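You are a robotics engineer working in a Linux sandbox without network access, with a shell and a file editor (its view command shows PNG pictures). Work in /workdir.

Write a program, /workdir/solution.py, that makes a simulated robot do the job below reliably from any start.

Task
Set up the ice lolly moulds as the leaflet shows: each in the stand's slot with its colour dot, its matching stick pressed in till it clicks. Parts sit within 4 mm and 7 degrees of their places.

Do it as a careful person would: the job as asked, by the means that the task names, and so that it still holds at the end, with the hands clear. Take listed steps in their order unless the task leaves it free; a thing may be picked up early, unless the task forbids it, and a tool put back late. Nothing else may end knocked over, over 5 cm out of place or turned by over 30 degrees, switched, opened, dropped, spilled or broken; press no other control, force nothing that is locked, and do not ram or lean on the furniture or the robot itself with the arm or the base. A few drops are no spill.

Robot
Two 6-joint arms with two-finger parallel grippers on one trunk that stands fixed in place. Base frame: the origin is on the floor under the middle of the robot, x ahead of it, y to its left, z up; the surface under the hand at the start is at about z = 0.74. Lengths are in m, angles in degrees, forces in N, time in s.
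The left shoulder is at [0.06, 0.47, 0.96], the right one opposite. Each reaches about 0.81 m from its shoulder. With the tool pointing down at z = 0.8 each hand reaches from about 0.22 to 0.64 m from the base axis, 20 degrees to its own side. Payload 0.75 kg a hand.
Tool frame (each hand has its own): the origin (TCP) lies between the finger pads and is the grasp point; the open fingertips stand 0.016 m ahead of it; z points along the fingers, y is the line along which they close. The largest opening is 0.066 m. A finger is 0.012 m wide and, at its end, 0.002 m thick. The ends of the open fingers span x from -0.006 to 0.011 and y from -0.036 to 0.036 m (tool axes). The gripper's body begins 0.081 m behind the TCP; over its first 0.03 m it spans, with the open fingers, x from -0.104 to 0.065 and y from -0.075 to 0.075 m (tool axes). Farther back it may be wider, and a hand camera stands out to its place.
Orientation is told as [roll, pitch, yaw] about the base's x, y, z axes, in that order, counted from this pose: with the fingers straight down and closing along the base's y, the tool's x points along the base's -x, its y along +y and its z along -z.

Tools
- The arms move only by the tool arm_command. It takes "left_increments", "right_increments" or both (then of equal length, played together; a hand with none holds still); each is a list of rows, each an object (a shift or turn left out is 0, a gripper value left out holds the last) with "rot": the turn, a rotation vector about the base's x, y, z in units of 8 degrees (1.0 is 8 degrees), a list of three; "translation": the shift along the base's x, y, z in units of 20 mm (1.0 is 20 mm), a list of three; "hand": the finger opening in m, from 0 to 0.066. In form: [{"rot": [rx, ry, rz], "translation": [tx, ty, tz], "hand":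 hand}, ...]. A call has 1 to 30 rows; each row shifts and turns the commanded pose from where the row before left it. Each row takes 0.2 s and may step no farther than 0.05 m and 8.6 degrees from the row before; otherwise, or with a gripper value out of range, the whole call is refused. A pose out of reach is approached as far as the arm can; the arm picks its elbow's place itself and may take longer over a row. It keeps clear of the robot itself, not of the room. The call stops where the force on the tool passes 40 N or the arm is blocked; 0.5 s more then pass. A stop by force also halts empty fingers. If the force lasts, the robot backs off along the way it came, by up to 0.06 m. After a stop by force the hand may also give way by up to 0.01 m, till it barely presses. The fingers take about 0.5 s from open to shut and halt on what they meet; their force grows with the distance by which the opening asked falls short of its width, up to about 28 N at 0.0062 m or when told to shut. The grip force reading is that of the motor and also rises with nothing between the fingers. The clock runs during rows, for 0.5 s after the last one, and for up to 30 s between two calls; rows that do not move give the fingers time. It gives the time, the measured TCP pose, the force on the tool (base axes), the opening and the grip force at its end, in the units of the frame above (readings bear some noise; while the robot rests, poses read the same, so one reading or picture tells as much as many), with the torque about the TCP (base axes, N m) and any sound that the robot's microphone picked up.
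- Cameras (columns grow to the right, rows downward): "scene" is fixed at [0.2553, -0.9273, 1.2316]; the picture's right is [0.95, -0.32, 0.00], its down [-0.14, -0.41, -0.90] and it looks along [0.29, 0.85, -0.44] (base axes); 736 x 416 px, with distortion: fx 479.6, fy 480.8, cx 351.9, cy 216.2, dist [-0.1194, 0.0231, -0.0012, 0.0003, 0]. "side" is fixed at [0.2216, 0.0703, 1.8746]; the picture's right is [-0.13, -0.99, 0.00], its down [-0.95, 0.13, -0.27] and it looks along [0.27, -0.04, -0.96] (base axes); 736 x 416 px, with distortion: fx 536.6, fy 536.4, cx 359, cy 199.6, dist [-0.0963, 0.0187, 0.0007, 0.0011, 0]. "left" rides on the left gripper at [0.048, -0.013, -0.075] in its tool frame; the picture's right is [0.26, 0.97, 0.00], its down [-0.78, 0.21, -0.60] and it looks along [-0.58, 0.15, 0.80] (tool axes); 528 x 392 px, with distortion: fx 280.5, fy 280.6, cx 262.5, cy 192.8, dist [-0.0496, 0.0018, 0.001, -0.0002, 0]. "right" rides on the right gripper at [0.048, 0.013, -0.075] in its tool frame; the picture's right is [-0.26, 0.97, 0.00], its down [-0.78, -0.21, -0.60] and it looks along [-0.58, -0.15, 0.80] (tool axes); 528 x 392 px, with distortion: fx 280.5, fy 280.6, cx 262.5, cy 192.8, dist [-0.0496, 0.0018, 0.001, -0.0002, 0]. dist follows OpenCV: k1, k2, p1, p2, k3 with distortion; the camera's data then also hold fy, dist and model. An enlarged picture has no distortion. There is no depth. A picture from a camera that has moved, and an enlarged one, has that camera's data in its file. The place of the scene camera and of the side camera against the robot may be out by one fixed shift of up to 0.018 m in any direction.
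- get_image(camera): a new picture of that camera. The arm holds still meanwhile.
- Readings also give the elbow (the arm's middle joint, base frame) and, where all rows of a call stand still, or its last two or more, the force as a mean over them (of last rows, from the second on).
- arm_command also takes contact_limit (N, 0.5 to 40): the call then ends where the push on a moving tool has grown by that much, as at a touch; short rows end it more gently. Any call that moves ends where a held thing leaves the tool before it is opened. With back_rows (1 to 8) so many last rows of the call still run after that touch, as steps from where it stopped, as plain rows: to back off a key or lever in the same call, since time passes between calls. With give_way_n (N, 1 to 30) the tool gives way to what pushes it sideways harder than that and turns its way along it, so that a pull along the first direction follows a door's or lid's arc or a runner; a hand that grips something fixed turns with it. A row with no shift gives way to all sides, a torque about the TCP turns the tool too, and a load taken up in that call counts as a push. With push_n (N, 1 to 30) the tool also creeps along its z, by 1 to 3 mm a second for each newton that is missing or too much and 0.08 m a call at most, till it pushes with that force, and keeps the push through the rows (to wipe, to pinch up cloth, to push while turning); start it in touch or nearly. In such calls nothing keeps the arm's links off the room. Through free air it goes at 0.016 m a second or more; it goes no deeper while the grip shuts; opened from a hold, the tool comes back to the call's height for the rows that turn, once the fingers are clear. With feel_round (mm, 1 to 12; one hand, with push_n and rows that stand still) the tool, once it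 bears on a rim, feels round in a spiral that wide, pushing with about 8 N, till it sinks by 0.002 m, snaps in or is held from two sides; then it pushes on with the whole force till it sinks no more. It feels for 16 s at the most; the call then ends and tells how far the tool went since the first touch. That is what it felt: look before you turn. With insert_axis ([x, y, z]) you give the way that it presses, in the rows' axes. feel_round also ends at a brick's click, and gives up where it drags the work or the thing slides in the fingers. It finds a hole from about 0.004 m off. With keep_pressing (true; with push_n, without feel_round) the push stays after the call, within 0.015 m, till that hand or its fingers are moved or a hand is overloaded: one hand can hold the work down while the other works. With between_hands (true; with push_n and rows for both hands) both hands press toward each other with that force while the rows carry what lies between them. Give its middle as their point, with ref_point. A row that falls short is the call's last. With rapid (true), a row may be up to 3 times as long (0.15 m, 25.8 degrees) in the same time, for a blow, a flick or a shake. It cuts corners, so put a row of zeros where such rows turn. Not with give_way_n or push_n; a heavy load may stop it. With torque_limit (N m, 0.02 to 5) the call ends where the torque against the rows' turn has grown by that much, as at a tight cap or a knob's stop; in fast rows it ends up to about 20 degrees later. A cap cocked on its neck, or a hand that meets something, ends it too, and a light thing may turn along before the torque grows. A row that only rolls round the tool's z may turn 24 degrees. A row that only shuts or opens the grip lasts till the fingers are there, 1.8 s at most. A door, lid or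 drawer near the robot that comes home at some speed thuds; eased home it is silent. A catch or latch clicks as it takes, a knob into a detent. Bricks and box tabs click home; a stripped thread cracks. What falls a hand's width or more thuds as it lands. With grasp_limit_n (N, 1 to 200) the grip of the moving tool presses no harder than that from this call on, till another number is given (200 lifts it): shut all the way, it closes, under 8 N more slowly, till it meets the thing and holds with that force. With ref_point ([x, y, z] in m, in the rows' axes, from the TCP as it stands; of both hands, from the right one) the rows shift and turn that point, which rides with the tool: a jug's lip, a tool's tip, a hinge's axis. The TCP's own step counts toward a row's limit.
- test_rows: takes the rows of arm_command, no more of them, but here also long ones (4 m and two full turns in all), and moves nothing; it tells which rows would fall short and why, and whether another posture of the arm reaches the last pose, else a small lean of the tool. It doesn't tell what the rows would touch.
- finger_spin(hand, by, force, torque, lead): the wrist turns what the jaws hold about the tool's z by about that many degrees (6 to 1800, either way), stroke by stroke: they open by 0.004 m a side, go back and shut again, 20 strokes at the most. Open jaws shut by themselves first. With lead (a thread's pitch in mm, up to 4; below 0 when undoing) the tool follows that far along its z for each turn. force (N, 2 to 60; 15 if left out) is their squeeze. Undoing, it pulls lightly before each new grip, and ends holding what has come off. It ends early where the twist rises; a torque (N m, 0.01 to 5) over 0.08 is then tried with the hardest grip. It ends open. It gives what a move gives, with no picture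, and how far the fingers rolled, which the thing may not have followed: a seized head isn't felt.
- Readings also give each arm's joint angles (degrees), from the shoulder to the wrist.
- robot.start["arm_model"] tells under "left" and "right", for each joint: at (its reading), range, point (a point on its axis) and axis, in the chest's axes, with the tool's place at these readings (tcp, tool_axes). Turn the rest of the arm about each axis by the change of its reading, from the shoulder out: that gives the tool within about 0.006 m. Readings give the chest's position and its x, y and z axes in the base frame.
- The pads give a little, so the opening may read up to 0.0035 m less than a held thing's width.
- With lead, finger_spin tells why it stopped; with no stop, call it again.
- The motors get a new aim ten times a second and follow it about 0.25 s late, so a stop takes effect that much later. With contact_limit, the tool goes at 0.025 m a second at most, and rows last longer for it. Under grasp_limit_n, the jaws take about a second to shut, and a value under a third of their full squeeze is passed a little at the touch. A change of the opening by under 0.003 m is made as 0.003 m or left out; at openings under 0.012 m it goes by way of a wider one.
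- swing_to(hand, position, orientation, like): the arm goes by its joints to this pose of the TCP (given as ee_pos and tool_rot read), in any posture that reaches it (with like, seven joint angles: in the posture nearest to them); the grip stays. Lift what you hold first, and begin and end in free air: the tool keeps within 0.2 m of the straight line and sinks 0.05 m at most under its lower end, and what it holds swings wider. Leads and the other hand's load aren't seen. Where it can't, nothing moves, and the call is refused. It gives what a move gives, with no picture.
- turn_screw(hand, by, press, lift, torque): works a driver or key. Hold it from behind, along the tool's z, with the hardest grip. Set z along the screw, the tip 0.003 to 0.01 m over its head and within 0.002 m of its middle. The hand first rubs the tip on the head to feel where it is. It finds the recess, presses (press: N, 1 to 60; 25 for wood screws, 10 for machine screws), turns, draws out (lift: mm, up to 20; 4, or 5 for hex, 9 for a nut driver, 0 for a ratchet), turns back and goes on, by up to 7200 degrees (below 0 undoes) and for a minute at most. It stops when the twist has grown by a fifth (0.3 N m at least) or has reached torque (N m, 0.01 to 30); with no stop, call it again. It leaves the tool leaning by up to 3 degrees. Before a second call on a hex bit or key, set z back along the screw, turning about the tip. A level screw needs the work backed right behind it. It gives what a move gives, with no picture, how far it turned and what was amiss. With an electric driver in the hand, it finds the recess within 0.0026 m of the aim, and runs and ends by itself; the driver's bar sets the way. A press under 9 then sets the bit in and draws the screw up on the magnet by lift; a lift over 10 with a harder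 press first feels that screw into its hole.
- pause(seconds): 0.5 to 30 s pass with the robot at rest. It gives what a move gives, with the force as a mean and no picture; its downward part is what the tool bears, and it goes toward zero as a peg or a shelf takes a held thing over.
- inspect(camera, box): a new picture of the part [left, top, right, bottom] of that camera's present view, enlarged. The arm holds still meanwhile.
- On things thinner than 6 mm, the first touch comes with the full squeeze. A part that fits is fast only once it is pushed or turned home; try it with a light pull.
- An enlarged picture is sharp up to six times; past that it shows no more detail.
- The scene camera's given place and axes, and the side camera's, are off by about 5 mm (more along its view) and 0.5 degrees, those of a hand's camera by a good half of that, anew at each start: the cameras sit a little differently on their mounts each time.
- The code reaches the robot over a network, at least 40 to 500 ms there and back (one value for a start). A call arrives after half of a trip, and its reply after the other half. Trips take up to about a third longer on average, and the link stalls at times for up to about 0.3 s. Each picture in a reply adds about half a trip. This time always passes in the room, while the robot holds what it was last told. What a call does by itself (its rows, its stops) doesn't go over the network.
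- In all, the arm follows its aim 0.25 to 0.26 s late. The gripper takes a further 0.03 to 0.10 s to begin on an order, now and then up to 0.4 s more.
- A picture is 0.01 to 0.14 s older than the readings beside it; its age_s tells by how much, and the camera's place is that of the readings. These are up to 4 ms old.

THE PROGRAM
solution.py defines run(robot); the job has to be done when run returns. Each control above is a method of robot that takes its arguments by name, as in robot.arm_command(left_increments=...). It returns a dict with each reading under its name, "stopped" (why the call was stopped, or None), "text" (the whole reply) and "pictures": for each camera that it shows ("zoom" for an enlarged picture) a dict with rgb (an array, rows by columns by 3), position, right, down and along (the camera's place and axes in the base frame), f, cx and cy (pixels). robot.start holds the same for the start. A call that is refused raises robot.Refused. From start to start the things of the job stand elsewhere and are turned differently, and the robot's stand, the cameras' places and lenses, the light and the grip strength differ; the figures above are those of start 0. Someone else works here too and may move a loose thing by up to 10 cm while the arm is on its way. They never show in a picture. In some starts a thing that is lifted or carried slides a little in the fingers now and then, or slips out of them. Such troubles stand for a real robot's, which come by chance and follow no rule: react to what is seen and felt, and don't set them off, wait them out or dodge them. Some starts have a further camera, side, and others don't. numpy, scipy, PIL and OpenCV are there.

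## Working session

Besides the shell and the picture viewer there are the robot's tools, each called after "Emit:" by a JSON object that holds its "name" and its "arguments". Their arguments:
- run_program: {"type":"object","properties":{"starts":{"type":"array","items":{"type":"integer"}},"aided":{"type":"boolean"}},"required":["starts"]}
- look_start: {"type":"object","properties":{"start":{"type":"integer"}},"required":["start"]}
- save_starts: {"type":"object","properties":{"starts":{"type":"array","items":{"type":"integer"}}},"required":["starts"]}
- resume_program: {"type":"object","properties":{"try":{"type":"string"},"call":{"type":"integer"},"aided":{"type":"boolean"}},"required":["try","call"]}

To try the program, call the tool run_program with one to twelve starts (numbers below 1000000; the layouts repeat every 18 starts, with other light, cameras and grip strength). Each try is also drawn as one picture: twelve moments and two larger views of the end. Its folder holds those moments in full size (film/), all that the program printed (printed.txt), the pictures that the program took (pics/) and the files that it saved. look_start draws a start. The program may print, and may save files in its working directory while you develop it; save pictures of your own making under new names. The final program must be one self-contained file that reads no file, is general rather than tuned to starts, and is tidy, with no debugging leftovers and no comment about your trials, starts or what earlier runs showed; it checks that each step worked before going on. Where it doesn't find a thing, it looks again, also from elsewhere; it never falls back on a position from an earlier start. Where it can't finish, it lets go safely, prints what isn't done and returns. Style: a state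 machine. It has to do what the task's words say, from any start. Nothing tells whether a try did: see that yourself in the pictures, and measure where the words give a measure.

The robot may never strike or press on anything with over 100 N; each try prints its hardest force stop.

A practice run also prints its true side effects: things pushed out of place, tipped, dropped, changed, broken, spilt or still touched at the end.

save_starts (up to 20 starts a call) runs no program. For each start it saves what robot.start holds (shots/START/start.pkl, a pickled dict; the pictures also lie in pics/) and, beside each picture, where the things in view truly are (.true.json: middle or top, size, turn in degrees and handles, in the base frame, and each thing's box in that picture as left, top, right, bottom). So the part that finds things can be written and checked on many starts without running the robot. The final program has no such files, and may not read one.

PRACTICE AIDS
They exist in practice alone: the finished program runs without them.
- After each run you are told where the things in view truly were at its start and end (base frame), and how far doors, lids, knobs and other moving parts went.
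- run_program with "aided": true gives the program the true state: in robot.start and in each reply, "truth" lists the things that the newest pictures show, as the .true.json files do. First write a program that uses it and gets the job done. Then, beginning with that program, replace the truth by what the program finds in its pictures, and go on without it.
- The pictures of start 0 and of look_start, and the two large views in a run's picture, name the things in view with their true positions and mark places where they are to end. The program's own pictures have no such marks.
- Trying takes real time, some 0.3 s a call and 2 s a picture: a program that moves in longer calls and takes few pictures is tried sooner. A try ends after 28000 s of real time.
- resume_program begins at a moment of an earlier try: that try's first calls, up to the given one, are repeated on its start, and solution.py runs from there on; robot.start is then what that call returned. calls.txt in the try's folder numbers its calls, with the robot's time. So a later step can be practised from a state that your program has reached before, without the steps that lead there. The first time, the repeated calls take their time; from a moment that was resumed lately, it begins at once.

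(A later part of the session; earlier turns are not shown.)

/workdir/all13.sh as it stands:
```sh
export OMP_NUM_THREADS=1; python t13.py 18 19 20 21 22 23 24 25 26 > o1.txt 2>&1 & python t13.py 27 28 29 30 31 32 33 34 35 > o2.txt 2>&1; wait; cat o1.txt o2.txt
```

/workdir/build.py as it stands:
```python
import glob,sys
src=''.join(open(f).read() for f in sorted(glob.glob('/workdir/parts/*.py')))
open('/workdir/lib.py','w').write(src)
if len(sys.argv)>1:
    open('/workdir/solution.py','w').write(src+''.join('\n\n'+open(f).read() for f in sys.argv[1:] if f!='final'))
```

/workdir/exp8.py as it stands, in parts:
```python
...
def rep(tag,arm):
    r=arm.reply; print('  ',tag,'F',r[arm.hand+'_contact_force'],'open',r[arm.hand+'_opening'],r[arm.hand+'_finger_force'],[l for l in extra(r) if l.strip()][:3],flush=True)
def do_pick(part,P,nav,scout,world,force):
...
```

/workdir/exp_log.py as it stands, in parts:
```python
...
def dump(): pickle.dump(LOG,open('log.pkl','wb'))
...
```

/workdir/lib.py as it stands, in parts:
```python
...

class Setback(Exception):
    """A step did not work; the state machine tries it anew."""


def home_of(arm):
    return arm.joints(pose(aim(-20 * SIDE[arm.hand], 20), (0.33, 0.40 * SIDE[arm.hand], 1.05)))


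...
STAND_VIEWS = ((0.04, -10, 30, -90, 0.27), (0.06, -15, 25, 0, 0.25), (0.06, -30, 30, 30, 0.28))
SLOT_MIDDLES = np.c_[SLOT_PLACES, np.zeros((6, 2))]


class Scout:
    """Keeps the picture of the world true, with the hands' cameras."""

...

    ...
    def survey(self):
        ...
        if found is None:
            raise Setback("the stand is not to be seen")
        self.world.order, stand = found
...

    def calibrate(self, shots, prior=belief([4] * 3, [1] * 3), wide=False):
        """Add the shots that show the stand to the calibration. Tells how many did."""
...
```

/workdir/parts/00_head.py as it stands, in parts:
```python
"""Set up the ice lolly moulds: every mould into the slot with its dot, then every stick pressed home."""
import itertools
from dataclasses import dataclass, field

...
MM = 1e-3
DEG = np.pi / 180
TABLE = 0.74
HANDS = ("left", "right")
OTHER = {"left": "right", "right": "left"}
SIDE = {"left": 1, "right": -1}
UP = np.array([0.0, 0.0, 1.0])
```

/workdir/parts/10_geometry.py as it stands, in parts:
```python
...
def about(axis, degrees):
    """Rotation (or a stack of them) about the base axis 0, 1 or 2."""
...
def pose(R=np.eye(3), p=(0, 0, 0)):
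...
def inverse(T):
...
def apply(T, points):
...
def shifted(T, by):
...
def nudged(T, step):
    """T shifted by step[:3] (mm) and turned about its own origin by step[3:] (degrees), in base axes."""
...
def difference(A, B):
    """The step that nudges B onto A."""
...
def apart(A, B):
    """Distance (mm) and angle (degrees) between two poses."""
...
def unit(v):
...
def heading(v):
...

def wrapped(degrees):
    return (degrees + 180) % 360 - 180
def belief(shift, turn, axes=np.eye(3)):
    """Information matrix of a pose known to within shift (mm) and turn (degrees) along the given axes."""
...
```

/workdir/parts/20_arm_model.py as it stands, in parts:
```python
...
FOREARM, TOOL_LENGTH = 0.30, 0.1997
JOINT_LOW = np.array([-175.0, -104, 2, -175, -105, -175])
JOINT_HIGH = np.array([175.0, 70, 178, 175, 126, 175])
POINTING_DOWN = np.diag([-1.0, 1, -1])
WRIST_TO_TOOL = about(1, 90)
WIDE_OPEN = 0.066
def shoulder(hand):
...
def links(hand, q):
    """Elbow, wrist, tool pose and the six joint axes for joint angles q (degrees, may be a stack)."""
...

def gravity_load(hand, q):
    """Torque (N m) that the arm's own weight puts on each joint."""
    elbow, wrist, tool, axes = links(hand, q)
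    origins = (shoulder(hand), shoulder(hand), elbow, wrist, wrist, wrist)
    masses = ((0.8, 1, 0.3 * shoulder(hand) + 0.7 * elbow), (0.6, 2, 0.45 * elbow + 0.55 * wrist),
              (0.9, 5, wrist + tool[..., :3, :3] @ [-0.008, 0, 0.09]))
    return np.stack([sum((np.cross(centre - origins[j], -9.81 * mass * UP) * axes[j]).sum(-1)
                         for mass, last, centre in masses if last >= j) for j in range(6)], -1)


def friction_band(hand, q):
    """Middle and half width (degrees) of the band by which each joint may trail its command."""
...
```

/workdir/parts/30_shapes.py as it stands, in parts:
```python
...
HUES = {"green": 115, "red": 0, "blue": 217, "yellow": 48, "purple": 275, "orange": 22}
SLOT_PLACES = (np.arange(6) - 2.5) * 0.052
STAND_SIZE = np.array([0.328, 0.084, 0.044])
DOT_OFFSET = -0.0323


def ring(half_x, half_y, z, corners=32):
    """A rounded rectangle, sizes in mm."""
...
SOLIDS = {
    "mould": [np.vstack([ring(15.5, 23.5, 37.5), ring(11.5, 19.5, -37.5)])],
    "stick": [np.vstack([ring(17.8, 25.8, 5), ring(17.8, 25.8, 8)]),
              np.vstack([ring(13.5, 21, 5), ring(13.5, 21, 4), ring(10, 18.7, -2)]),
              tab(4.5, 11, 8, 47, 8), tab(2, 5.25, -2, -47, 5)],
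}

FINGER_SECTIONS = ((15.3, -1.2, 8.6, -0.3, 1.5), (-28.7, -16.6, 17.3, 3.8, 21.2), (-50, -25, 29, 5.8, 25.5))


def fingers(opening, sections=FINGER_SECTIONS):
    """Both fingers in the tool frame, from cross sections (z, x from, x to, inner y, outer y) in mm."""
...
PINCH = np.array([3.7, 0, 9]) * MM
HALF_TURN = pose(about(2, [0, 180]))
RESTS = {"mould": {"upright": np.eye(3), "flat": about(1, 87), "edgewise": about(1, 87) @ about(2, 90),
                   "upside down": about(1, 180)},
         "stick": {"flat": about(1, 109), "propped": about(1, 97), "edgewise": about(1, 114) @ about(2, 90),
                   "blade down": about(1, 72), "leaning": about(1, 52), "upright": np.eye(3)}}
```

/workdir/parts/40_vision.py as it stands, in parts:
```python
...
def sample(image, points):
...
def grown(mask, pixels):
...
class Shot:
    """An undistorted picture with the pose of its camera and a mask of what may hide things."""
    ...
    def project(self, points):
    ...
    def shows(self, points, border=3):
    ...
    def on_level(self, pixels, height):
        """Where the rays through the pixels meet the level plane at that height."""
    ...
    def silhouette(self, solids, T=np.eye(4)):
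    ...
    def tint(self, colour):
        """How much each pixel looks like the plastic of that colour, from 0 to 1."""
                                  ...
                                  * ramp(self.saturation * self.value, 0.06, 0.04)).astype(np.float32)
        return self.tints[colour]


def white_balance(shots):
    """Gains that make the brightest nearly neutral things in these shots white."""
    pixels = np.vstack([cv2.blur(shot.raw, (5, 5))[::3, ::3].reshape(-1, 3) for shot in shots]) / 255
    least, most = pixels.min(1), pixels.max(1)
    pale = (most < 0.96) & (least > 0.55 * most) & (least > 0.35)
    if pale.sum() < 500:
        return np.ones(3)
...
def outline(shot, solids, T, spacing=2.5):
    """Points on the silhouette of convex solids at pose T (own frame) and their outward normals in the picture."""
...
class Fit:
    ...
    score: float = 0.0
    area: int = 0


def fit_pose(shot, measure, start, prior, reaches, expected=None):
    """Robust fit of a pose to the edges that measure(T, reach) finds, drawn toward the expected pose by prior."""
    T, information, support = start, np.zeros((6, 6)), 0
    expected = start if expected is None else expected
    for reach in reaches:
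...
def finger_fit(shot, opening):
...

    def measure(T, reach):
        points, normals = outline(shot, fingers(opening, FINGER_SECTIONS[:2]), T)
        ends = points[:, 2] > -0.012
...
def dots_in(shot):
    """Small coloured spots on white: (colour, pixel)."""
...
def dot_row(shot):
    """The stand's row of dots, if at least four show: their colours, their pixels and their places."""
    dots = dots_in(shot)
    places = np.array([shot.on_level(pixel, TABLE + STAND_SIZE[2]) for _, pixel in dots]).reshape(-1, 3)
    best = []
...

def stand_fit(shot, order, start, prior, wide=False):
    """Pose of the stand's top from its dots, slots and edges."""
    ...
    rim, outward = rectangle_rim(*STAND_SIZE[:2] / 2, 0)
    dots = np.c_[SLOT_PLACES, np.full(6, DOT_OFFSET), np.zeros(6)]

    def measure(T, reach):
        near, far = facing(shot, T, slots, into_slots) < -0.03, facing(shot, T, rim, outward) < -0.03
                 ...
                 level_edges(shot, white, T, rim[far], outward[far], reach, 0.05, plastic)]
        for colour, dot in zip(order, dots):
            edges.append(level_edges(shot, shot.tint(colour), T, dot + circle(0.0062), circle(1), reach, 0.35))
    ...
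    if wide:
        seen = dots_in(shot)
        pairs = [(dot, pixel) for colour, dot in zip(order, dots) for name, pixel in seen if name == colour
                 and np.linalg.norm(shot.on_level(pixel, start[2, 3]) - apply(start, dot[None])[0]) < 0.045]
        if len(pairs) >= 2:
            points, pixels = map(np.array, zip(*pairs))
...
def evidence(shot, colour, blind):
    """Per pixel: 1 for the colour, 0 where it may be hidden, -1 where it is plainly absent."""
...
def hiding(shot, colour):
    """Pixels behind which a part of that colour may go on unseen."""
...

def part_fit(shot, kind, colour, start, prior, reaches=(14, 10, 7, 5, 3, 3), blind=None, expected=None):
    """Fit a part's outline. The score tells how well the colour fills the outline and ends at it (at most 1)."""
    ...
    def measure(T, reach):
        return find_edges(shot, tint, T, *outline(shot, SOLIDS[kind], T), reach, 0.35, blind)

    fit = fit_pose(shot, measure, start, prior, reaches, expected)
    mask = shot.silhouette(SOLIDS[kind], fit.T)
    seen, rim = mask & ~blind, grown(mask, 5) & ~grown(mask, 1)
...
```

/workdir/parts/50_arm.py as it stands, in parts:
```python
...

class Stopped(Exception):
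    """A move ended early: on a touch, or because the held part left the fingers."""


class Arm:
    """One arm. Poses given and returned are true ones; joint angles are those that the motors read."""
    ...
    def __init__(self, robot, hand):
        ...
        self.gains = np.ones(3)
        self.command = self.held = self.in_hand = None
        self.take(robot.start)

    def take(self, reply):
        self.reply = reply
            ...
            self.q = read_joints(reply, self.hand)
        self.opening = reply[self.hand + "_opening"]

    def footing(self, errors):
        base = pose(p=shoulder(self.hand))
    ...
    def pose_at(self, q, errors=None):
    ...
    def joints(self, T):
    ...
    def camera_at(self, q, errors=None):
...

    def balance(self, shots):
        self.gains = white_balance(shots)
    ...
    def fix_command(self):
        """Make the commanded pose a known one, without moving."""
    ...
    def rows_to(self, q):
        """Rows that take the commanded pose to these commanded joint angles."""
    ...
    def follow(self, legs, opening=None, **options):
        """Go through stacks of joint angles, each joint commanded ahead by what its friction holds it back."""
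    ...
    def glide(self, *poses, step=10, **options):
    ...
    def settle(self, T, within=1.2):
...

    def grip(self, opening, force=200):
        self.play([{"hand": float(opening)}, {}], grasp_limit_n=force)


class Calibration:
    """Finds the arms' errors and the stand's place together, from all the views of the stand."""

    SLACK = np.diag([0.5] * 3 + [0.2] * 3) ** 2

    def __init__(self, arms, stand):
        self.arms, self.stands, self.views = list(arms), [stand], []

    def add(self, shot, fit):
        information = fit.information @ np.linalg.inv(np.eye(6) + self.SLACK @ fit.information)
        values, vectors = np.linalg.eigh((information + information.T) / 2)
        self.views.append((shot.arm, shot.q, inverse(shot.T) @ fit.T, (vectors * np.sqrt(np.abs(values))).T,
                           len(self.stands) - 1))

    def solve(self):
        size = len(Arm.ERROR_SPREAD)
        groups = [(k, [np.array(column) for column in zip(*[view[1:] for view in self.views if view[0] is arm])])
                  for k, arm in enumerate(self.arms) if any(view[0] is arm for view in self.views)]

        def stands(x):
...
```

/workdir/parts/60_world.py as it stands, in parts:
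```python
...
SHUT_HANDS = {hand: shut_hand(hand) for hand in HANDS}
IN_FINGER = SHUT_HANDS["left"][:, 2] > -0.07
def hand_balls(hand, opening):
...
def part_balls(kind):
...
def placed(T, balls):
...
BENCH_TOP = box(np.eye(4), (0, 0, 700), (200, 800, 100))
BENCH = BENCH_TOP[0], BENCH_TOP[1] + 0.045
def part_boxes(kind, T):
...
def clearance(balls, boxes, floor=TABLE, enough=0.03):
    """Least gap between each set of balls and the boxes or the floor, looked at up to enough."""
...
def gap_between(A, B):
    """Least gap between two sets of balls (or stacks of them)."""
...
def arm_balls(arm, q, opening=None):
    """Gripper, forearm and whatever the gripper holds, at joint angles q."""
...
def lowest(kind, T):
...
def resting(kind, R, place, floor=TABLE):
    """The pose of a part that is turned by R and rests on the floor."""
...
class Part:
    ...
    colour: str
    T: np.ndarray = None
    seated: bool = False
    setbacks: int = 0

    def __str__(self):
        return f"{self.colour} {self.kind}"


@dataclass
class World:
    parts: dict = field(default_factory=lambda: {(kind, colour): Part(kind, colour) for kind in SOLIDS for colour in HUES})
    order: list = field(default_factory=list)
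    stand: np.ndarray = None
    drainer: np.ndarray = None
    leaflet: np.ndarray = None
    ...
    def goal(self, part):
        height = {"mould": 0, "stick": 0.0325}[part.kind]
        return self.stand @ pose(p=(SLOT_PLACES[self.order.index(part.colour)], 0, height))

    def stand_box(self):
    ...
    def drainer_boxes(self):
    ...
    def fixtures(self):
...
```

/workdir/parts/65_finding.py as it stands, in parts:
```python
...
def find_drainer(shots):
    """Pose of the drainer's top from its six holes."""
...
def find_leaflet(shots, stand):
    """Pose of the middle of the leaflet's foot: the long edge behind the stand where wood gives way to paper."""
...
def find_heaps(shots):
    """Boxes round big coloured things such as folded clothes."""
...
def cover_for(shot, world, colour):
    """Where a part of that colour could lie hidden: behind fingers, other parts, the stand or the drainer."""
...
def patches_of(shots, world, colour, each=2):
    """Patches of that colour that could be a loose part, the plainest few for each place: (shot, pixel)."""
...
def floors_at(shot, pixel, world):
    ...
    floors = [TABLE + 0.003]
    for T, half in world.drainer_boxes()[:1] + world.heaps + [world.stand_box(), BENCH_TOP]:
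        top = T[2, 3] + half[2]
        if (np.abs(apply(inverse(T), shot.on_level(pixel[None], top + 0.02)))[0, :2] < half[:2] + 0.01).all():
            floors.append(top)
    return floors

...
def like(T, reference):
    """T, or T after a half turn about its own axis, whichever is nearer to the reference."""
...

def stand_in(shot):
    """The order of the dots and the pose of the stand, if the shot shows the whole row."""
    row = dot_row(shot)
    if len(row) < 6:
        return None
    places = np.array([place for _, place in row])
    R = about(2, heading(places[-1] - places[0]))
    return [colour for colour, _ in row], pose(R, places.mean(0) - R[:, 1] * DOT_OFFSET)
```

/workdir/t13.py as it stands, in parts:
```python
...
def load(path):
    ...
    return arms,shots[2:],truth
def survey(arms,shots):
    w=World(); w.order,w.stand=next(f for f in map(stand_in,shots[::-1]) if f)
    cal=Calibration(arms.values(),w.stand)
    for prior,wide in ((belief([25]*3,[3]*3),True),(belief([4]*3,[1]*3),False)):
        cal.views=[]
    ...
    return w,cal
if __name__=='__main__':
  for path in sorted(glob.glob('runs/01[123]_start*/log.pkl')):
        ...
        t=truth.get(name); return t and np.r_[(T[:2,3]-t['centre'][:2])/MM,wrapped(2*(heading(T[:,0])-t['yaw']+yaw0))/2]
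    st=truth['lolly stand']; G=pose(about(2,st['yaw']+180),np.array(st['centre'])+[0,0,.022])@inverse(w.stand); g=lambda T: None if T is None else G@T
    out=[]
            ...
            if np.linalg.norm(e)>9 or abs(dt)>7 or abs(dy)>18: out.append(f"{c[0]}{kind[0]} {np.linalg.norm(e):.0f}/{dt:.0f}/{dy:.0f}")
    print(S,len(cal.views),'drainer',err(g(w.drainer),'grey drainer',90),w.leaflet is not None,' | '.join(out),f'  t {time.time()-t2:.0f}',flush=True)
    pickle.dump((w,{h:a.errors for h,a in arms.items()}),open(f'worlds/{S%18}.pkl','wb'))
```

View /workdir/start0/pics/000_side.png

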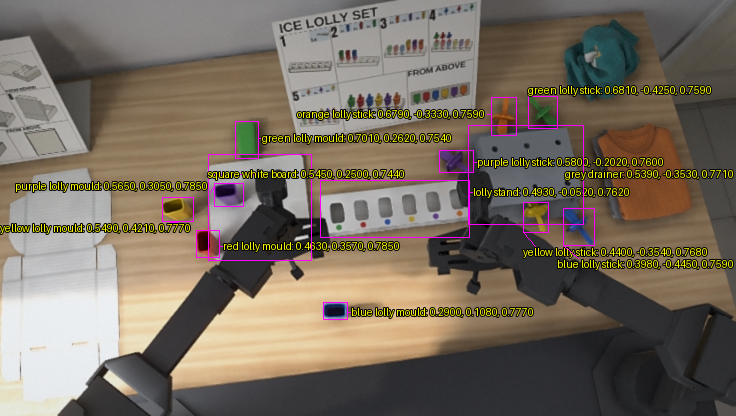

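```bash
cd /workdir; sed -i "s/st\['yaw'\]+180/st['yaw']/" t13.py; python build.py; (bash all13.sh > o13.txt 2>&1 &) ; cat runs/020_start0/printed.txt | head -60; python - <<'E'
import pickle,glob
for f in sorted(glob.glob('runs/0[12]*_start0/log.pkl'))[-8:]:
    log=pickle.load(open(f,'rb'))
    for n,k,r in log:
        t=r.get('text','')
        if 'heard' in t or r.get('stopped'):
            print(f,n,[x for x in r.keys() if not x.startswith(('left','right'))],repr(r.get('stopped')),[l for l in t.split('\n') if not l.startswith(('left_','right_','chest','t:'))])
E
```

```text
stand [493.7 -52.  784. ] (array([493., -52., 762.]), 0, -91.0)
   sighted red mould [ 0.4 -0.3  4.  -0.3  0.6  1.2] 0.97 152 8887
pick red mould left top 0.3 [461.1 358.7 785.7] (array([463., 357., 785.]), 0, -90.0)
   err [ 0.9  0.1  1.2 -0.1 -0.2  0.3]
   err [ 0.3  0.5  0.3 -0.  -0.1 -0.1]
   grip F [0.1, 0.8, 5.2] open 0.0288 12.1 []
   lift F [0.4, -0.8, -5.2] open 0.0288 12.2 []
   in hand red mould [-0.1  0.  -0.3  0.7 -0.9  0. ] 0.96 153 16591
    [462.4 356.7 837. ] (array([465., 355., 836.]), 1, -91.0)
seat cost [inf 0.2]
   in hand red mould [-0.2  0.  -0.  -0.1  0.4  0.3] 0.96 149 16319
   stand views 1 [-0.7  0.5 -0.1 -0.2 -0.4  0.2]
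   down F [-5.6, 7.5, 4.2] open 0.0288 12.2 []
   err [-0.6  0.5  0.8  0.  -0.1 -0. ]
   sighted red mould [-1.7  0.9  1.6  0.3  2.1  0.2] 0.98 41 7785
   seated [492.4  27.3 785.6] (array([494.,  26., 784.]), 0, -91.0)
   sighted red stick [0.2 0.6 1.  0.2 1.  0.4] 0.98 141 7817
pick red stick right blade 1.8 [ 399.8 -210.   760. ] (array([ 398., -210.,  760.]), 109, -54.0)
   err [-0.9 -1.4 -0.3 -0.   0.   0. ]
   err [-1.  -0.2  0.3  0.1 -0.  -0.1]
   grip F [1.7, 2.4, -0.3] open 0.0101 17.7 []
   lift F [-0.6, -0.5, -5.3] open 0.0101 17.4 []
   in hand red stick [-1.2  0.4  0.1  0.4  0.2 -0.4] 0.93 149 14958
    [ 399.6 -210.6  809.5] (array([ 398., -210.,  810.]), 109, -53.0)
pass 1.6518297848397303 [0.3 0.  0.9] 19.999999999999993
   taker far F [-0.1, 7.4, 1.6] open 0.03 0.1 []
   err [ 0.4  0.2  0.6  0.  -0.2 -0.2]
   in hand red stick [ 2.1 -1.6  0.1 -0.6  1.1  1.3] 0.96 76 4627
   in hand red stick [-0.3 -0.5  0.   0.1 -0.1  0.1] 0.96 95 7085
   taker in F [-0.8, 7.0, 1.2] open 0.0238 0.0 []
   err [ 0.  -0.1  1.3  0.2 -0.1 -0.1]
   taker grip F [-1.2, 10.2, 0.9] open 0.009 27.9 []
   giver off F [-0.3, 5.6, 0.4] open 0.009 28.2 []
   in hand red stick [ 2.9  2.8  1.6 -1.2  1.4  1.1] 0.97 74 6547
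   in hand red stick [-1.4 -0.9 -1.7  2.4 -0.9 -0.8] 0.95 115 10132
seat cost [0.8 inf]
   in hand red stick [-0.4  0.1  0.2 -0.1 -0.8  0.4] 0.89 94 10448
   stand views 0 [ 0.1 -0.   0.1 -0.2  0.8  0.4]
    [494.8  26.3 830.6] (array([496.,  26., 830.]), 1, 90.0) calls 94
   press 0 [ 1.2 -1.  13.4 -0.  -0.1 -0.1] F [2.2, -1.0, 2.5] open 0.009 28.2 []
   press 1 [ 0.3 -0.   8.   0.2  0.  -0. ] F [2.1, -4.4, 2.6] open 0.009 28.1 []
   press 2 [ 0.5 -0.2  7.7  0.1 -0.1  0. ] F [-0.3, -0.1, 2.1] open 0.009 27.8 []
   press 3 [ 0.8 -0.6  5.6 -0.  -0.2  0. ] F [1.3, -1.2, 2.4] open 0.009 27.9 []
   press 4 [ 0.9 -0.7  3.4 -0.1 -0.3  0.1] F [1.1, -1.0, 2.8] open 0.009 28.3 []
   press 5 [ 0.8 -1.1  1.  -0.1 -0.4 -0. ] F [1.6, -4.4, 8.2] open 0.009 28.1 ['heard: snap']
   press 6 [ 0.9 -1.4  0.8 -0.  -0.5 -0.1] F [1.4, -4.8, 13.2] open 0.009 27.8 []
   press 7 [ 0.6 -1.8  0.7 -0.1 -0.7 -0.1] F [1.8, -6.0, 14.4] open 0.009 28.2 []
   press 8 [ 0.7 -2.1  0.6 -0.2 -0.8 -0.1] F [-0.5, -3.4, 15.9] open 0.009 27.6 []
   press 9 [ 1.1 -2.5  0.6 -0.3 -1.  -0.2] F [-1.0, -4.1, 18.4] open 0.009 27.6 []
   press 10 [ 1.2 -2.6  0.6 -0.5 -1.1 -0.1] F [-1.2, -4.2, 19.1] open 0.009 27.8 []
   press 11 [ 1.4 -2.8  0.7 -0.6 -1.3 -0.1] F [-4.4, 1.0, 19.4] open 0.009 28.1 []
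   press 12 [ 2.7 -3.1  0.8 -0.8 -1.6 -0.2] F [-4.6, 2.3, 21.4] open 0.009 27.5 []
   press 13 [ 3.1 -3.4  0.8 -0.8 -1.7 -0.2] F [-6.6, 3.7, 21.7] open 0.009 28.4 []
   press 14 [ 3.9 -3.5  1.  -1.  -2.1 -0.2] F [-3.5, -0.2, 24.8] open 0.009 27.8 []
   press 15 [ 5.3 -3.9  1.  -1.1 -2.5 -0.4] F [-2.1, -0.7, 26.7] open 0.009 28.2 []
(array([500.,  23., 818.]), 4, 90.0) (array([498.,  24., 786.]), 4, -91.0)
(array([488.,  26., 820.]), 11, 90.0) (array([494.,  26., 788.]), 11, -91.0)
runs/014_start0/log.pkl arm_command ['stopped', 'text', 't', 'chest position', 'chest axes', 'stopped in row 3 (left hand)', 'truth', 'pictures'] "stopped in row 3 (left hand): the force on the tool changed by as much as was asked; the commanded pose now lies on the row's line, as far along as the tool got" ["left joints allow a turn about the tool's z of: [290.0, -60.0]", "stopped in row 3 (left hand): the force on the tool changed by as much as was asked; the commanded pose now lies on the row's line, as far along as the tool got"]
runs/020_start0/log.pkl arm_command ['stopped', 'text', 't', 'chest position', 'chest axes', 'heard', 'truth', 'pictures'] None ["left joints allow a turn about the tool's z of: [220.0, -120.0]", 'heard: snap']
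```

```bash
cd /workdir; sleep 150; cat o13.txt
```

```text
18 12 drainer [-1.  -1.  -0.5] True    t 14
19 12 drainer [ 1.7 -0.3  0.3] True    t 16
20 14 drainer [-0.   1.   0.1] True gs 2/1/-21 | ys 1/-4/-22   t 15
21 14 drainer [ 0.2  0.  -0.5] True om 814/-0/-9 | os 737/-78/25   t 16
22 14 drainer [-0.2 -0.1 -0. ] True bm 8/-1/90 | MISSING blue stick   t 15
23 13 drainer [2.  1.2 0.3] True bm 753/180/-76   t 17
24 14 drainer [ 1.5 -0.7 -0.9] True    t 14
25 14 drainer [-3.3  1.3 -0.5] True bs 3/2/-22   t 14
26 12 drainer [-0.8  0.1  0.4] True gs 4/2/22   t 13
27 13 drainer [-3.6 -0.8  0.1] True gs 3/1/-20   t 13
28 13 drainer [ 1.4 -0.3 -0.1] True    t 12
29 13 drainer [2.1 0.2 0.2] True    t 15
30 15 drainer [1.1 1.1 0.1] True bs 4/-12/1   t 16
31 12 drainer None True ys 630/-95/47 | os 23/-19/29   t 12
32 13 drainer [0.4 0.4 0.5] True    t 13
33 13 drainer [0.4 1.2 0.3] True ps 9/66/1   t 16
34 14 drainer [-0.9  0.6  0.1] True ps 1/1/-23   t 14
35 13 drainer [ 0.   1.3 -0.4] True pm 11/0/-65   t 15
```

```bash
cd /workdir; cp -r parts parts_old; python - <<'E'
import re
def sub(path,old,new,count=1):
    s=open(path).read(); assert s.count(old)>=1,(path,old); open(path,'w').write(s.replace(old,new,count))
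sub('parts/00_head.py','import itertools\n','import copy\nimport itertools\n')
# arm model
sub('parts/20_arm_model.py','''JOINT_LOW = np.array([-175.0, -104, 2, -175, -105, -175])
JOINT_HIGH = np.array([175.0, 70, 178, 175, 126, 175])
''','''JOINT_GIVE = np.array([0.13, 0.22, 0.13, 0.75, 0.65, 0.0])  # degrees per N m
''')
sub('parts/20_arm_model.py','''def gravity_load(hand, q):
    """Torque (N m) that the arm's own weight puts on each joint."""
    elbow, wrist, tool, axes = links(hand, q)
    origins = (shoulder(hand), shoulder(hand), elbow, wrist, wrist, wrist)
    masses = ((0.8, 1, 0.3 * shoulder(hand) + 0.7 * elbow), (0.6, 2, 0.45 * elbow + 0.55 * wrist),
              (0.9, 5, wrist + tool[..., :3, :3] @ [-0.008, 0, 0.09]))
    return np.stack([sum((np.cross(centre - origins[j], -9.81 * mass * UP) * axes[j]).sum(-1)
                         for mass, last, centre in masses if last >= j) for j in range(6)], -1)
''','''def joint_load(hand, q, weights):
    """Torque (N m) on each joint from downward forces: (newtons, last joint that bears it, where it acts)."""
    elbow, wrist, _, axes = links(hand, q)
    origins = (shoulder(hand), shoulder(hand), elbow, wrist, wrist, wrist)
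    return np.stack([sum((np.cross(centre - origins[j], -force * UP) * axes[j]).sum(-1)
                         for force, last, centre in weights if last >= j) for j in range(6)], -1)


def gravity_load(hand, q):
    elbow, wrist, tool, _ = links(hand, q)
    return joint_load(hand, q, ((7.85, 1, 0.3 * shoulder(hand) + 0.7 * elbow), (5.9, 2, 0.45 * elbow + 0.55 * wrist),
                                (8.8, 5, wrist + tool[..., :3, :3] @ [-0.008, 0, 0.09])))
''')
# shapes
sub('parts/30_shapes.py','DOT_OFFSET = -0.0323\n','''DOT_OFFSET = -0.0323
DOTS = np.c_[SLOT_PLACES, np.full(6, DOT_OFFSET), np.zeros(6)]
STICK_IN_MOULD = pose(p=(0, 0, 0.0325))
''')
sub('parts/30_shapes.py','''
FINGER_SECTIONS =''','''SHAPES = {**SOLIDS, "seated mould": [np.vstack([ring(15.5, 23.5, 37.5), ring(13.5, 21.5, 0)])]}
SHAPES["seated stick"] = [apply(inverse(STICK_IN_MOULD), SHAPES["seated mould"][0]), *SOLIDS["stick"][::2]]

FINGER_SECTIONS =''')
# vision
sub('parts/40_vision.py','''        return self.tints[colour]

''','''        return self.tints[colour]

    def without(self, colour, mask):
        """A copy in which the masked pixels count as hidden, even where they have that colour."""
        other = copy.copy(self)
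        other.tints, other.blind = {**self.tints, colour: self.tint(colour) * ~mask}, self.blind | mask
        return other

''')
sub('parts/40_vision.py','''    area: int = 0

''','''    area: int = 0

    @property
    def gain(self):
        return (2 * self.score - 1) * self.area

''')
sub('parts/40_vision.py','''    dots = np.c_[SLOT_PLACES, np.full(6, DOT_OFFSET), np.zeros(6)]

    def measure''','''
    def measure''')
sub('parts/40_vision.py','for colour, dot in zip(order, dots):','for colour, dot in zip(order, DOTS):')
sub('parts/40_vision.py','''        seen = dots_in(shot)
        pairs = [(dot, pixel) for colour, dot in zip(order, dots) for name, pixel in seen if name == colour
                 and np.linalg.norm(shot.on_level(pixel, start[2, 3]) - apply(start, dot[None])[0]) < 0.045]
''','''        pairs = dots_near(shot, order, start, 0.045)
''')
sub('parts/40_vision.py','''def stand_fit(''','''def dots_near(shot, order, stand, within):
    """The stand's dots that show about where they should: (place on the stand, pixel)."""
    return [(DOTS[k], pixel) for colour, pixel in dots_in(shot) for k in [order.index(colour)]
            if np.linalg.norm(shot.on_level(pixel, stand[2, 3]) - apply(stand, DOTS)[k]) < within]


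def stand_fit(''')
sub('parts/40_vision.py','"""The stand\'s row of dots, if at least four show: their colours, their pixels and their places."""','"""The stand\'s row of dots from left to right, if at least four show: (colour, place)."""')
sub('parts/40_vision.py','def part_fit(shot, kind, colour,','def part_fit(shot, shape, colour,')
sub('parts/40_vision.py','outline(shot, SOLIDS[kind], T), reach, 0.35','outline(shot, SHAPES[shape], T), reach, 0.35')
sub('parts/40_vision.py','shot.silhouette(SOLIDS[kind], fit.T)','shot.silhouette(SHAPES[shape], fit.T)')
# arm
sub('parts/50_arm.py','''        self.command = self.held = self.in_hand = None
''','''        self.command = self.held = self.in_hand = None
        self.heard_click = False
        self.eye = Shot(robot.start["pictures"][hand])
''')
sub('parts/50_arm.py','''        self.opening = reply[self.hand + "_opening"]
''','''        self.opening = reply[self.hand + "_opening"]
        self.heard_click |= any(sound in str(reply.get("heard")) for sound in ("snap", "click"))
''')
sub('parts/50_arm.py','''    def balance(self, shots):''','''    def sees(self, q, points, opening):
        """For each posture, the share of the points that the camera has in view past the fingers and their load."""
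        eye = self.eye
        eye.T = inverse(self.T) @ self.camera_at(self.q)
        cover = eye.silhouette(fingers(opening))
        if self.held:
            cover |= eye.silhouette(SOLIDS[self.held.kind], self.in_hand)
        points = apply(inverse(self.pose_at(q)), points)
        hidden = sample(grown(cover, 8).astype(np.float32), eye.project(points)) > 0.5
        return (eye.shows(points, 12) & ~hidden).mean(-1)

    def balance(self, shots):''')
sub('parts/50_arm.py','''    def grip(self, opening, force=200):
        self.play([{"hand": float(opening)}, {}], grasp_limit_n=force)
''','''    def grip(self, opening, force=200):
        self.play([{"hand": float(min(opening, WIDE_OPEN))}, {}], grasp_limit_n=force)

    def press(self, T, force):
        """Command the arm beyond the pose T by what its soft joints need to press down there with that force."""
        q = self.joints(T)
        self.follow([(q + JOINT_GIVE * joint_load(self.hand, q, [(force, 5, T[:3, 3])]))[None]])

    def relax(self):
        """Take the command back to where the arm is, so that it stops pushing."""
        if self.command is None:
            self.fix_command()
        else:
            self.play(self.rows_to(self.q + friction_band(self.hand, self.q)[0]) + [{}])

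    def hold(self, part, T):
        """Note that the fingers have shut on a part that was at pose T; they turn its nearest face flat."""
        in_hand, hinge = inverse(self.T) @ T, pose(p=PINCH)
        face = max((sign * in_hand[:3, axis] for axis in (0, 1) for sign in (1, -1)), key=lambda normal: normal[1])
        turn = unit(np.cross(face, [0, 1, 0])) * np.arccos(min(face[1], 1)) / DEG
        self.held, self.in_hand = part, nudged(hinge, np.r_[0, 0, 0, turn]) @ inverse(hinge) @ in_hand
        self.in_hand[1, 3] = 0
''')
# world
sub('parts/60_world.py','''    T: np.ndarray = None
    seated: bool = False
    setbacks: int = 0

    def __str__(self):
        return f"{self.colour} {self.kind}"
''','''    T: np.ndarray = None
    last_place: np.ndarray = None
    studied: bool = False
    seated: bool = False
    clicked: bool = False
    setbacks: int = 0
    stops: int = 0

    def __str__(self):
        return f"{self.colour} {self.kind}"

    def lose(self, near):
        self.T, self.last_place, self.seated = None, near[:3, 3], False
''')
sub('parts/60_world.py','''        height = {"mould": 0, "stick": 0.0325}[part.kind]
        return self.stand @ pose(p=(SLOT_PLACES[self.order.index(part.colour)], 0, height))
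''','''        slot = self.stand @ pose(p=(SLOT_PLACES[self.order.index(part.colour)], 0, 0))
        return slot @ STICK_IN_MOULD if part.kind == "stick" else slot

    def partner(self, part):
        return self.parts["stick" if part.kind == "mould" else "mould", part.colour]

    def steps(self):
        """The leaflet's steps: three moulds, the other three, then their sticks in the same way."""
        return [[self.parts[kind, colour] for colour in half] for kind in SOLIDS
                for half in (self.order[:3], self.order[3:])]

    def loose(self):
        return [part for part in self.parts.values() if part.T is not None and not part.seated]

    def move_stand(self, T):
        for part in self.parts.values():
            if part.seated:
                part.T = T @ inverse(self.stand) @ part.T
        self.stand = T
''')
sub('parts/10_geometry.py','''def wrapped(''','''def levelled(T, height):
    return pose(about(2, heading(T[:, 0])), (T[0, 3], T[1, 3], height))


def wrapped(''')
sub('parts/30_shapes.py','DOT_OFFSET = -0.0323\n','STAND_TOP = TABLE + STAND_SIZE[2]\nDOT_OFFSET = -0.0323\n')
sub('parts/40_vision.py','TABLE + STAND_SIZE[2]','STAND_TOP')
sub('parts/50_arm.py','TABLE + STAND_SIZE[2]','STAND_TOP')
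# finding
sub('parts/65_finding.py','''def stand_in(shot):
    """The order of the dots and the pose of the stand, if the shot shows the whole row."""
    row = dot_row(shot)
    if len(row) < 6:
        return None
    places = np.array([place for _, place in row])
    R = about(2, heading(places[-1] - places[0]))
    return [colour for colour, _ in row], pose(R, places.mean(0) - R[:, 1] * DOT_OFFSET)
''','''def stand_from(row, order):
    """The pose of the stand from a row of its dots."""
    places, dots = np.array([place for _, place in row]), DOTS[[order.index(colour) for colour, _ in row]]
    R = about(2, heading(places[-1] - places[0]))
    return pose(R, places.mean(0) - R @ dots.mean(0))
''')
sub('parts/65_finding.py','''    for T, half in world.drainer_boxes()[:1] + world.heaps + [world.stand_box(), BENCH_TOP]:
''','''    moulds = [part_boxes("mould", part.T)[0] for part in world.parts.values() if part.seated and part.kind == "mould"]
    for T, half in world.drainer_boxes()[:1] + world.heaps + [world.stand_box(), BENCH_TOP] + moulds:
''')
sub('parts/65_finding.py','''+ 0.01).all():
            floors.append(top)
    return floors''','''+ 0.01).all():
            floors.append(top)
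    return np.unique(np.round(floors, 3))''')
E
cat > parts/70_planner.py <<'E'


# ---------------------------------------------------------------- grasps and plans

STANDOFF = 0.05
MOVE_COST = 8.0
HOPELESS = 6 * MOVE_COST
PLAY = 0.014
SEAT_PLAY = 0.008
# Height above its place at which a part is just clear of what it goes into.
ENTRY = {"mould": 0.047, "stick": 0.060}
# Name, height along the part, how far the pinch may lie off that height, width, thickness (mm) and cost.
FEATURES = {"mould": (("top", 23, 7, 46, 30.5, 0), ("middle", 0, 12, 44, 28, 0.5)),
            "stick": (("handle", 27, 8, 22, 9, 0), ("blade", -29, 11, 10.5, 4, 0), ("flange", 6.5, 0, 51.6, 35.6, 2))}


@dataclass
class Grasp:
    """Where the tool is in the part's frame and what it pinches; one grasp or a stack of them."""
    T: np.ndarray
    feature: np.ndarray
    width: np.ndarray
    cost: np.ndarray

    def __getitem__(self, which):
        return Grasp(self.T[which], self.feature[which], self.width[which], self.cost[which])

    def opening(self, play=PLAY):
        return np.minimum(self.width + play, WIDE_OPEN)

    def fits(self, kind, gap):
        return clearance(placed(self.T, hand_balls("left", self.opening(0.008))), part_boxes(kind, np.eye(4)), -1) > gap


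def grasp_grid(kind, slides, azimuths, skews, leans):
    """Pinches of each feature, slid along it, turned about it, skewed against it and leaning from its axis."""
    feature, slide, azimuth, skew, lean, roll = np.meshgrid(range(len(FEATURES[kind])), slides, azimuths, skews, leans,
                                                            (0, 180), indexing="ij")
    name, height, slack, long, short, cost = (np.array(column)[feature] for column in zip(*FEATURES[kind]))
    R = about(2, azimuth) @ about(0, skew) @ aim(0, lean, roll)
    across = np.abs(R[..., 1])
    width = ((short * across[..., 0]) ** 1.25 + (long * across[..., 1]) ** 1.25) ** 0.8 + 12 * across[..., 2]
    cost = cost + np.abs(slide) + np.abs(wrapped(4 * azimuth)) / 50 + np.abs(skew) / 5
    grasps = Grasp(pose(R, ((height + slide * slack) * MM)[..., None] * UP - R @ PINCH), name, width * MM, cost)
    return grasps[(width < 57) & ((slack > 0) | (slide == 0))]


def grasp_of(arm):
    """The grasp in which the arm holds its part, as a stack of one."""
    T = inverse(arm.in_hand)
    pinched = apply(T, PINCH[None])[0, 2] / MM
    feature = min(FEATURES[arm.held.kind], key=lambda feature: abs(pinched - feature[1]) - feature[2])[0]
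    return Grasp(T[None], np.array([feature]), np.array([arm.opening + 0.001]), np.zeros(1))


@dataclass
class Reach:
    """A tool pose at which an arm takes a part, and the direction from which it comes there."""
    cost: float
    arm: Arm
    grasp: Grasp
    T: np.ndarray
    away: np.ndarray
    opening: float

    def off(self, distance=STANDOFF):
        return shifted(self.T, distance * self.away)


@dataclass
class Outlook:
    """Costs still to come for a part: per hand and square grasp while it is held, and per stop on the table."""
    holding: dict
    stops: np.ndarray
    lying: np.ndarray


def backed(T, distance=STANDOFF):
    return shifted(T, -distance * T[..., :3, 2])


def lean_of(T):
    return np.arccos(np.clip(-T[..., 2, 2], -1, 1)) / DEG


def strain(q):
    """Cost of a posture: it grows near the ends of the joints' travel and is infinite beyond them."""
    low, high = np.array([-100, -60, 20, -155, 8, -171]), np.array([130, 66, 150, 155, 121, 171])
    room = np.minimum(q - low, high - q) / [20, 8, 16, 40, 16, 18]
    cost = 3 * np.square(np.maximum(1 - room, 0)).sum(-1) + 0.4 * np.square(q[..., 5] / 180)
    return np.where((room > 0).all(-1), cost, np.inf)


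def crowding(gap, least=0.001):
    return np.where(gap > least, 6 * np.square(np.maximum(1 - gap / 0.010, 0)), np.inf)


def hold_costs(arm, tools, openings, boxes, floor=TABLE, least=0.001, away=None, lift=0.03):
    """Cost of having the open fingers at each tool pose and of coming and going there."""
    shape, tools = tools.shape[:-2], tools.reshape(-1, 4, 4)
    openings = np.broadcast_to(openings, shape).ravel()
    away = -tools[:, :3, 2] if away is None else np.broadcast_to(away, (len(tools), 3))
    costs = np.where(lean_of(tools) < 76, np.square(lean_of(tools) / 60), np.inf)
    for shift in (0 * away, STANDOFF * away, 0 * away + lift * UP):
        able = np.isfinite(costs)
        costs[able] += strain(arm.joints(shifted(tools[able], shift[able]))) / 2
    gaps = np.full(len(costs), np.inf)
    for distance in (0, 0.02, STANDOFF):
        able = np.isfinite(costs) & (gaps > least)
        there = placed(shifted(tools[able], distance * away[able]), hand_balls(arm.hand, openings[able]))
        gaps[able] = np.minimum(gaps[able], clearance(there, boxes, floor - 0.004, 0.01))
    return (costs + crowding(gaps, least)).reshape(shape)


def tools_for(poses, grasps):
    """Tool poses [pose, half turn of the part, grasp]."""
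    return poses[:, None, None] @ HALF_TURN[:, None] @ grasps.T


def best_of(costs):
    return np.unravel_index(np.argmin(costs), costs.shape)


class Planner:
    """Chooses grasps, and the stops on the table or in the air that lead from them to a part's place."""

    def __init__(self, world, arms):
        self.world, self.arms = world, arms
        self.square, self.skewed, self.nearest = {}, {}, {}
        for kind in SOLIDS:
            square = grasp_grid(kind, [0], (0, 90), [0], range(0, 171, 10))
            square = square[square.fits(kind, 0.0025)]
            skewed = grasp_grid(kind, (0, -1, 1), np.arange(0, 180, 7.5), range(-30, 31, 10), range(0, 171, 5))
            turns = (HALF_TURN[:, None] @ square.T)[..., :3, :3].reshape(2, -1, 9).astype(np.float32)
            likeness = (turns @ skewed.T[:, :3, :3].reshape(-1, 9).T.astype(np.float32)).max(0)
            self.nearest[kind] = np.where(square.feature[:, None] == skewed.feature, likeness, -9).argmax(0)
            self.square[kind], self.skewed[kind] = square, skewed
        sticks = self.square["stick"]
        self.takes = sticks[(sticks.feature == "handle") & (lean_of(sticks.T) < 46)]
        turns = about(2, np.arange(0, 360, 30))[:, None, None] @ about(1, np.arange(15, 180, 25))[:, None] @ about(
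            2, np.arange(0, 180, 30))
        places = np.array(list(itertools.product((0.31, 0.37), (-0.08, 0, 0.08), (0.87, 0.93))))
        self.meetings = pose(turns.reshape(-1, 1, 3, 3), places).reshape(-1, 4, 4)
        self.taking = {hand: self.air_costs(arm, self.takes) for hand, arm in arms.items()}
        self.passing = {hand: np.array([self.pass_costs(arm, sticks[[k]]).min((0, 1, 2))
                                        for k in np.flatnonzero(sticks.feature == "blade")])
                        for hand, arm in arms.items()}

    def air_costs(self, arm, grasps):
        """Costs [meeting, half turn, grasp] of holding a stick at the meeting poses."""
        tools = tools_for(self.meetings, grasps)
        costs = np.where(lean_of(tools) < 100, 10 * (tools[..., 2, 3] - 0.83), np.inf)
        for way in (tools, backed(tools, 0.08)):
            able = np.isfinite(costs)
            costs[able] += strain(arm.joints(way[able])) / 2
            able = np.isfinite(costs)
            body = placed(way[able], SHUT_HANDS[arm.hand][~IN_FINGER])
            costs[able] += crowding(clearance(body, [BENCH], TABLE + 0.02) / 2)
        return costs

    def pass_costs(self, giver, grasp):
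        """Costs [meeting, giver's half turn, taker's half turn, take] of handing a stick to the other arm."""
        taker = OTHER[giver.hand]
        giving = placed(HALF_TURN[:, None] @ grasp.T, hand_balls(giver.hand, grasp.opening()))
        near = crowding(gap_between(giving, placed(self.takes.T, hand_balls(taker, self.takes.opening()))) / 2.5)
        return self.air_costs(giver, grasp)[..., None] + self.taking[taker][:, None] + near[[[0, 1], [1, 0]]]

    def lay_costs(self, arm, part, poses, grasps, play=PLAY, lift=0.03):
        """Costs [pose, half turn, grasp] of taking or leaving the part at these poses."""
        return hold_costs(arm, tools_for(poses, grasps), grasps.opening(play), self.world.boxes(part),
                          lift=lift) + grasps.cost / 2

    def seat_costs(self, arm, part, grasps):
        """Costs [half turn, grasp] of putting the part in its place."""
        costs = self.lay_costs(arm, part, self.world.goal(part)[None], grasps, SEAT_PLAY, ENTRY[part.kind])[0]
        if part.kind == "stick":
            leans = lean_of(grasps.T)
            costs += np.where((grasps.feature == "handle") & (leans < 56), np.square(leans / 25), np.inf)
        return costs

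    def onward_costs(self, giver, part):
        """For each take, the cost of seating a stick that the other arm has taken from this one."""
        return self.seat_costs(self.arms[OTHER[giver.hand]], part, self.takes).min(0)

    def finish_costs(self, arm, part):
        """For each square grasp, the cost of finishing the part without setting it down."""
        grasps = self.square[part.kind]
        costs = self.seat_costs(arm, part, grasps).min(0)
        if part.kind == "stick":
            costs[grasps.feature == "blade"] = (self.passing[arm.hand] + self.onward_costs(arm, part)).min(1)
        return costs

    def stops(self, part):
        """Poses at which the part could be set down on the free table in front."""
        places = np.array(list(itertools.product((0.27, 0.32, 0.37), np.linspace(-0.28, 0.28, 9), [0])))
        turns = [about(2, np.arange(0, 360, 30)) @ RESTS[part.kind]["flat"]]
        if part.kind == "mould":
            turns.append(about(2, np.arange(0, 180, 15)))
        poses = resting(part.kind, np.vstack(turns)[:, None], places).reshape(-1, 4, 4)
        return poses[clearance(placed(poses, part_balls(part.kind)), self.world.boxes(part), 0) > 0.02]

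    def outlook(self, part, due=True):
        """What lies ahead for a part; one that is not due yet has to be set down first."""
        stops = self.stops(part)
        finish = {hand: self.finish_costs(arm, part) for hand, arm in self.arms.items()}
        there = {hand: self.lay_costs(arm, part, stops, self.square[part.kind]).min(1)
                 for hand, arm in self.arms.items()}
        holding = finish
        for _ in range(4):
            lying = MOVE_COST + np.minimum(*[(there[hand] + holding[hand]).min(1) for hand in HANDS])
            laying = {hand: (there[hand] + lying[:, None]).min(0, initial=np.inf) for hand in HANDS}
            holding = {hand: np.minimum(finish[hand], laying[hand]) for hand in HANDS}
        return Outlook(holding if due else laying, stops, lying)

    def pick(self, part, outlook, boxes, hands=HANDS):
        """The best way to pick the part up, or None. Grasps are looked at in the order of their promise."""
        grasps, floor, best = self.skewed[part.kind], min(lowest(part.kind, part.T), TABLE + 0.008), None
        for arm in map(self.arms.get, hands):
            promise = grasps.cost + np.minimum(outlook.holding[arm.hand], HOPELESS)[self.nearest[part.kind]]
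            for batch in np.array_split(np.argsort(promise), len(promise) // 1500):
                if best and promise[batch[0]] >= best.cost:
                    break
                some = grasps[batch]
                tools = tools_for(part.T[None], some)[0]
                for away, play, surcharge in ((None, PLAY, 0), (UP, PLAY, 1), (None, 0.008, 2)):
                    costs = hold_costs(arm, tools, some.opening(play), boxes, floor, -0.006, away)
                    able = np.isfinite(costs).any(0)
                    costs[:, able] += np.where(some[able].fits(part.kind, 0.0005), 0, np.inf)
                    costs += promise[batch] + surcharge
                    turn, k = best_of(costs)
                    if costs[turn, k] < (best.cost if best else np.inf):
                        T = tools[turn, k]
                        best = Reach(costs[turn, k], arm, some[k], T, -T[:3, 2] if away is None else away,
                                     some[k].opening(play))
        return best

    def hemmed_in(self):
        """Loose sticks that will be much harder to get at once the stand is filled."""
        world, found = self.world, []
        for part in world.loose():
            if part.kind == "stick" and clearance(placed(part.T, part_balls("stick")), [world.stand_box()], 0, 1) < 0.13:
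                filled = [piece for other in world.parts.values() if other is not part
                          for piece in part_boxes(other.kind, world.goal(other))]
                outlook = self.outlook(part)
                now, later = (self.pick(part, outlook, world.boxes(part) + more) for more in ([], filled))
                if now and (not later or later.cost > now.cost + MOVE_COST):
                    found.append(part)
        return found

    def meeting(self, giver):
        """The best free handover of the stick in the giver's hand: cost, giver's pose, take in the stick's frame."""
        part, grasp, taker = giver.held, grasp_of(giver), self.arms[OTHER[giver.hand]]
        costs, boxes = self.pass_costs(giver, grasp) + self.onward_costs(giver, part), self.world.boxes(part)
        for index in np.argsort(costs, None)[:min(300, np.isfinite(costs).sum())]:
            meeting, given, taken, take = np.unravel_index(index, costs.shape)
            stick, take = self.meetings[meeting] @ HALF_TURN[given], HALF_TURN[given ^ taken] @ self.takes.T[take]
            giving = arm_balls(giver, giver.joints(stick @ grasp.T[0]))
            taking = arm_balls(taker, taker.joints(np.array([stick @ take, backed(stick @ take, 0.08)])), 0.03)
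            if min(clearance(giving, boxes), clearance(taking, boxes).min(), gap_between(giving, taking[1])) > 0.015:
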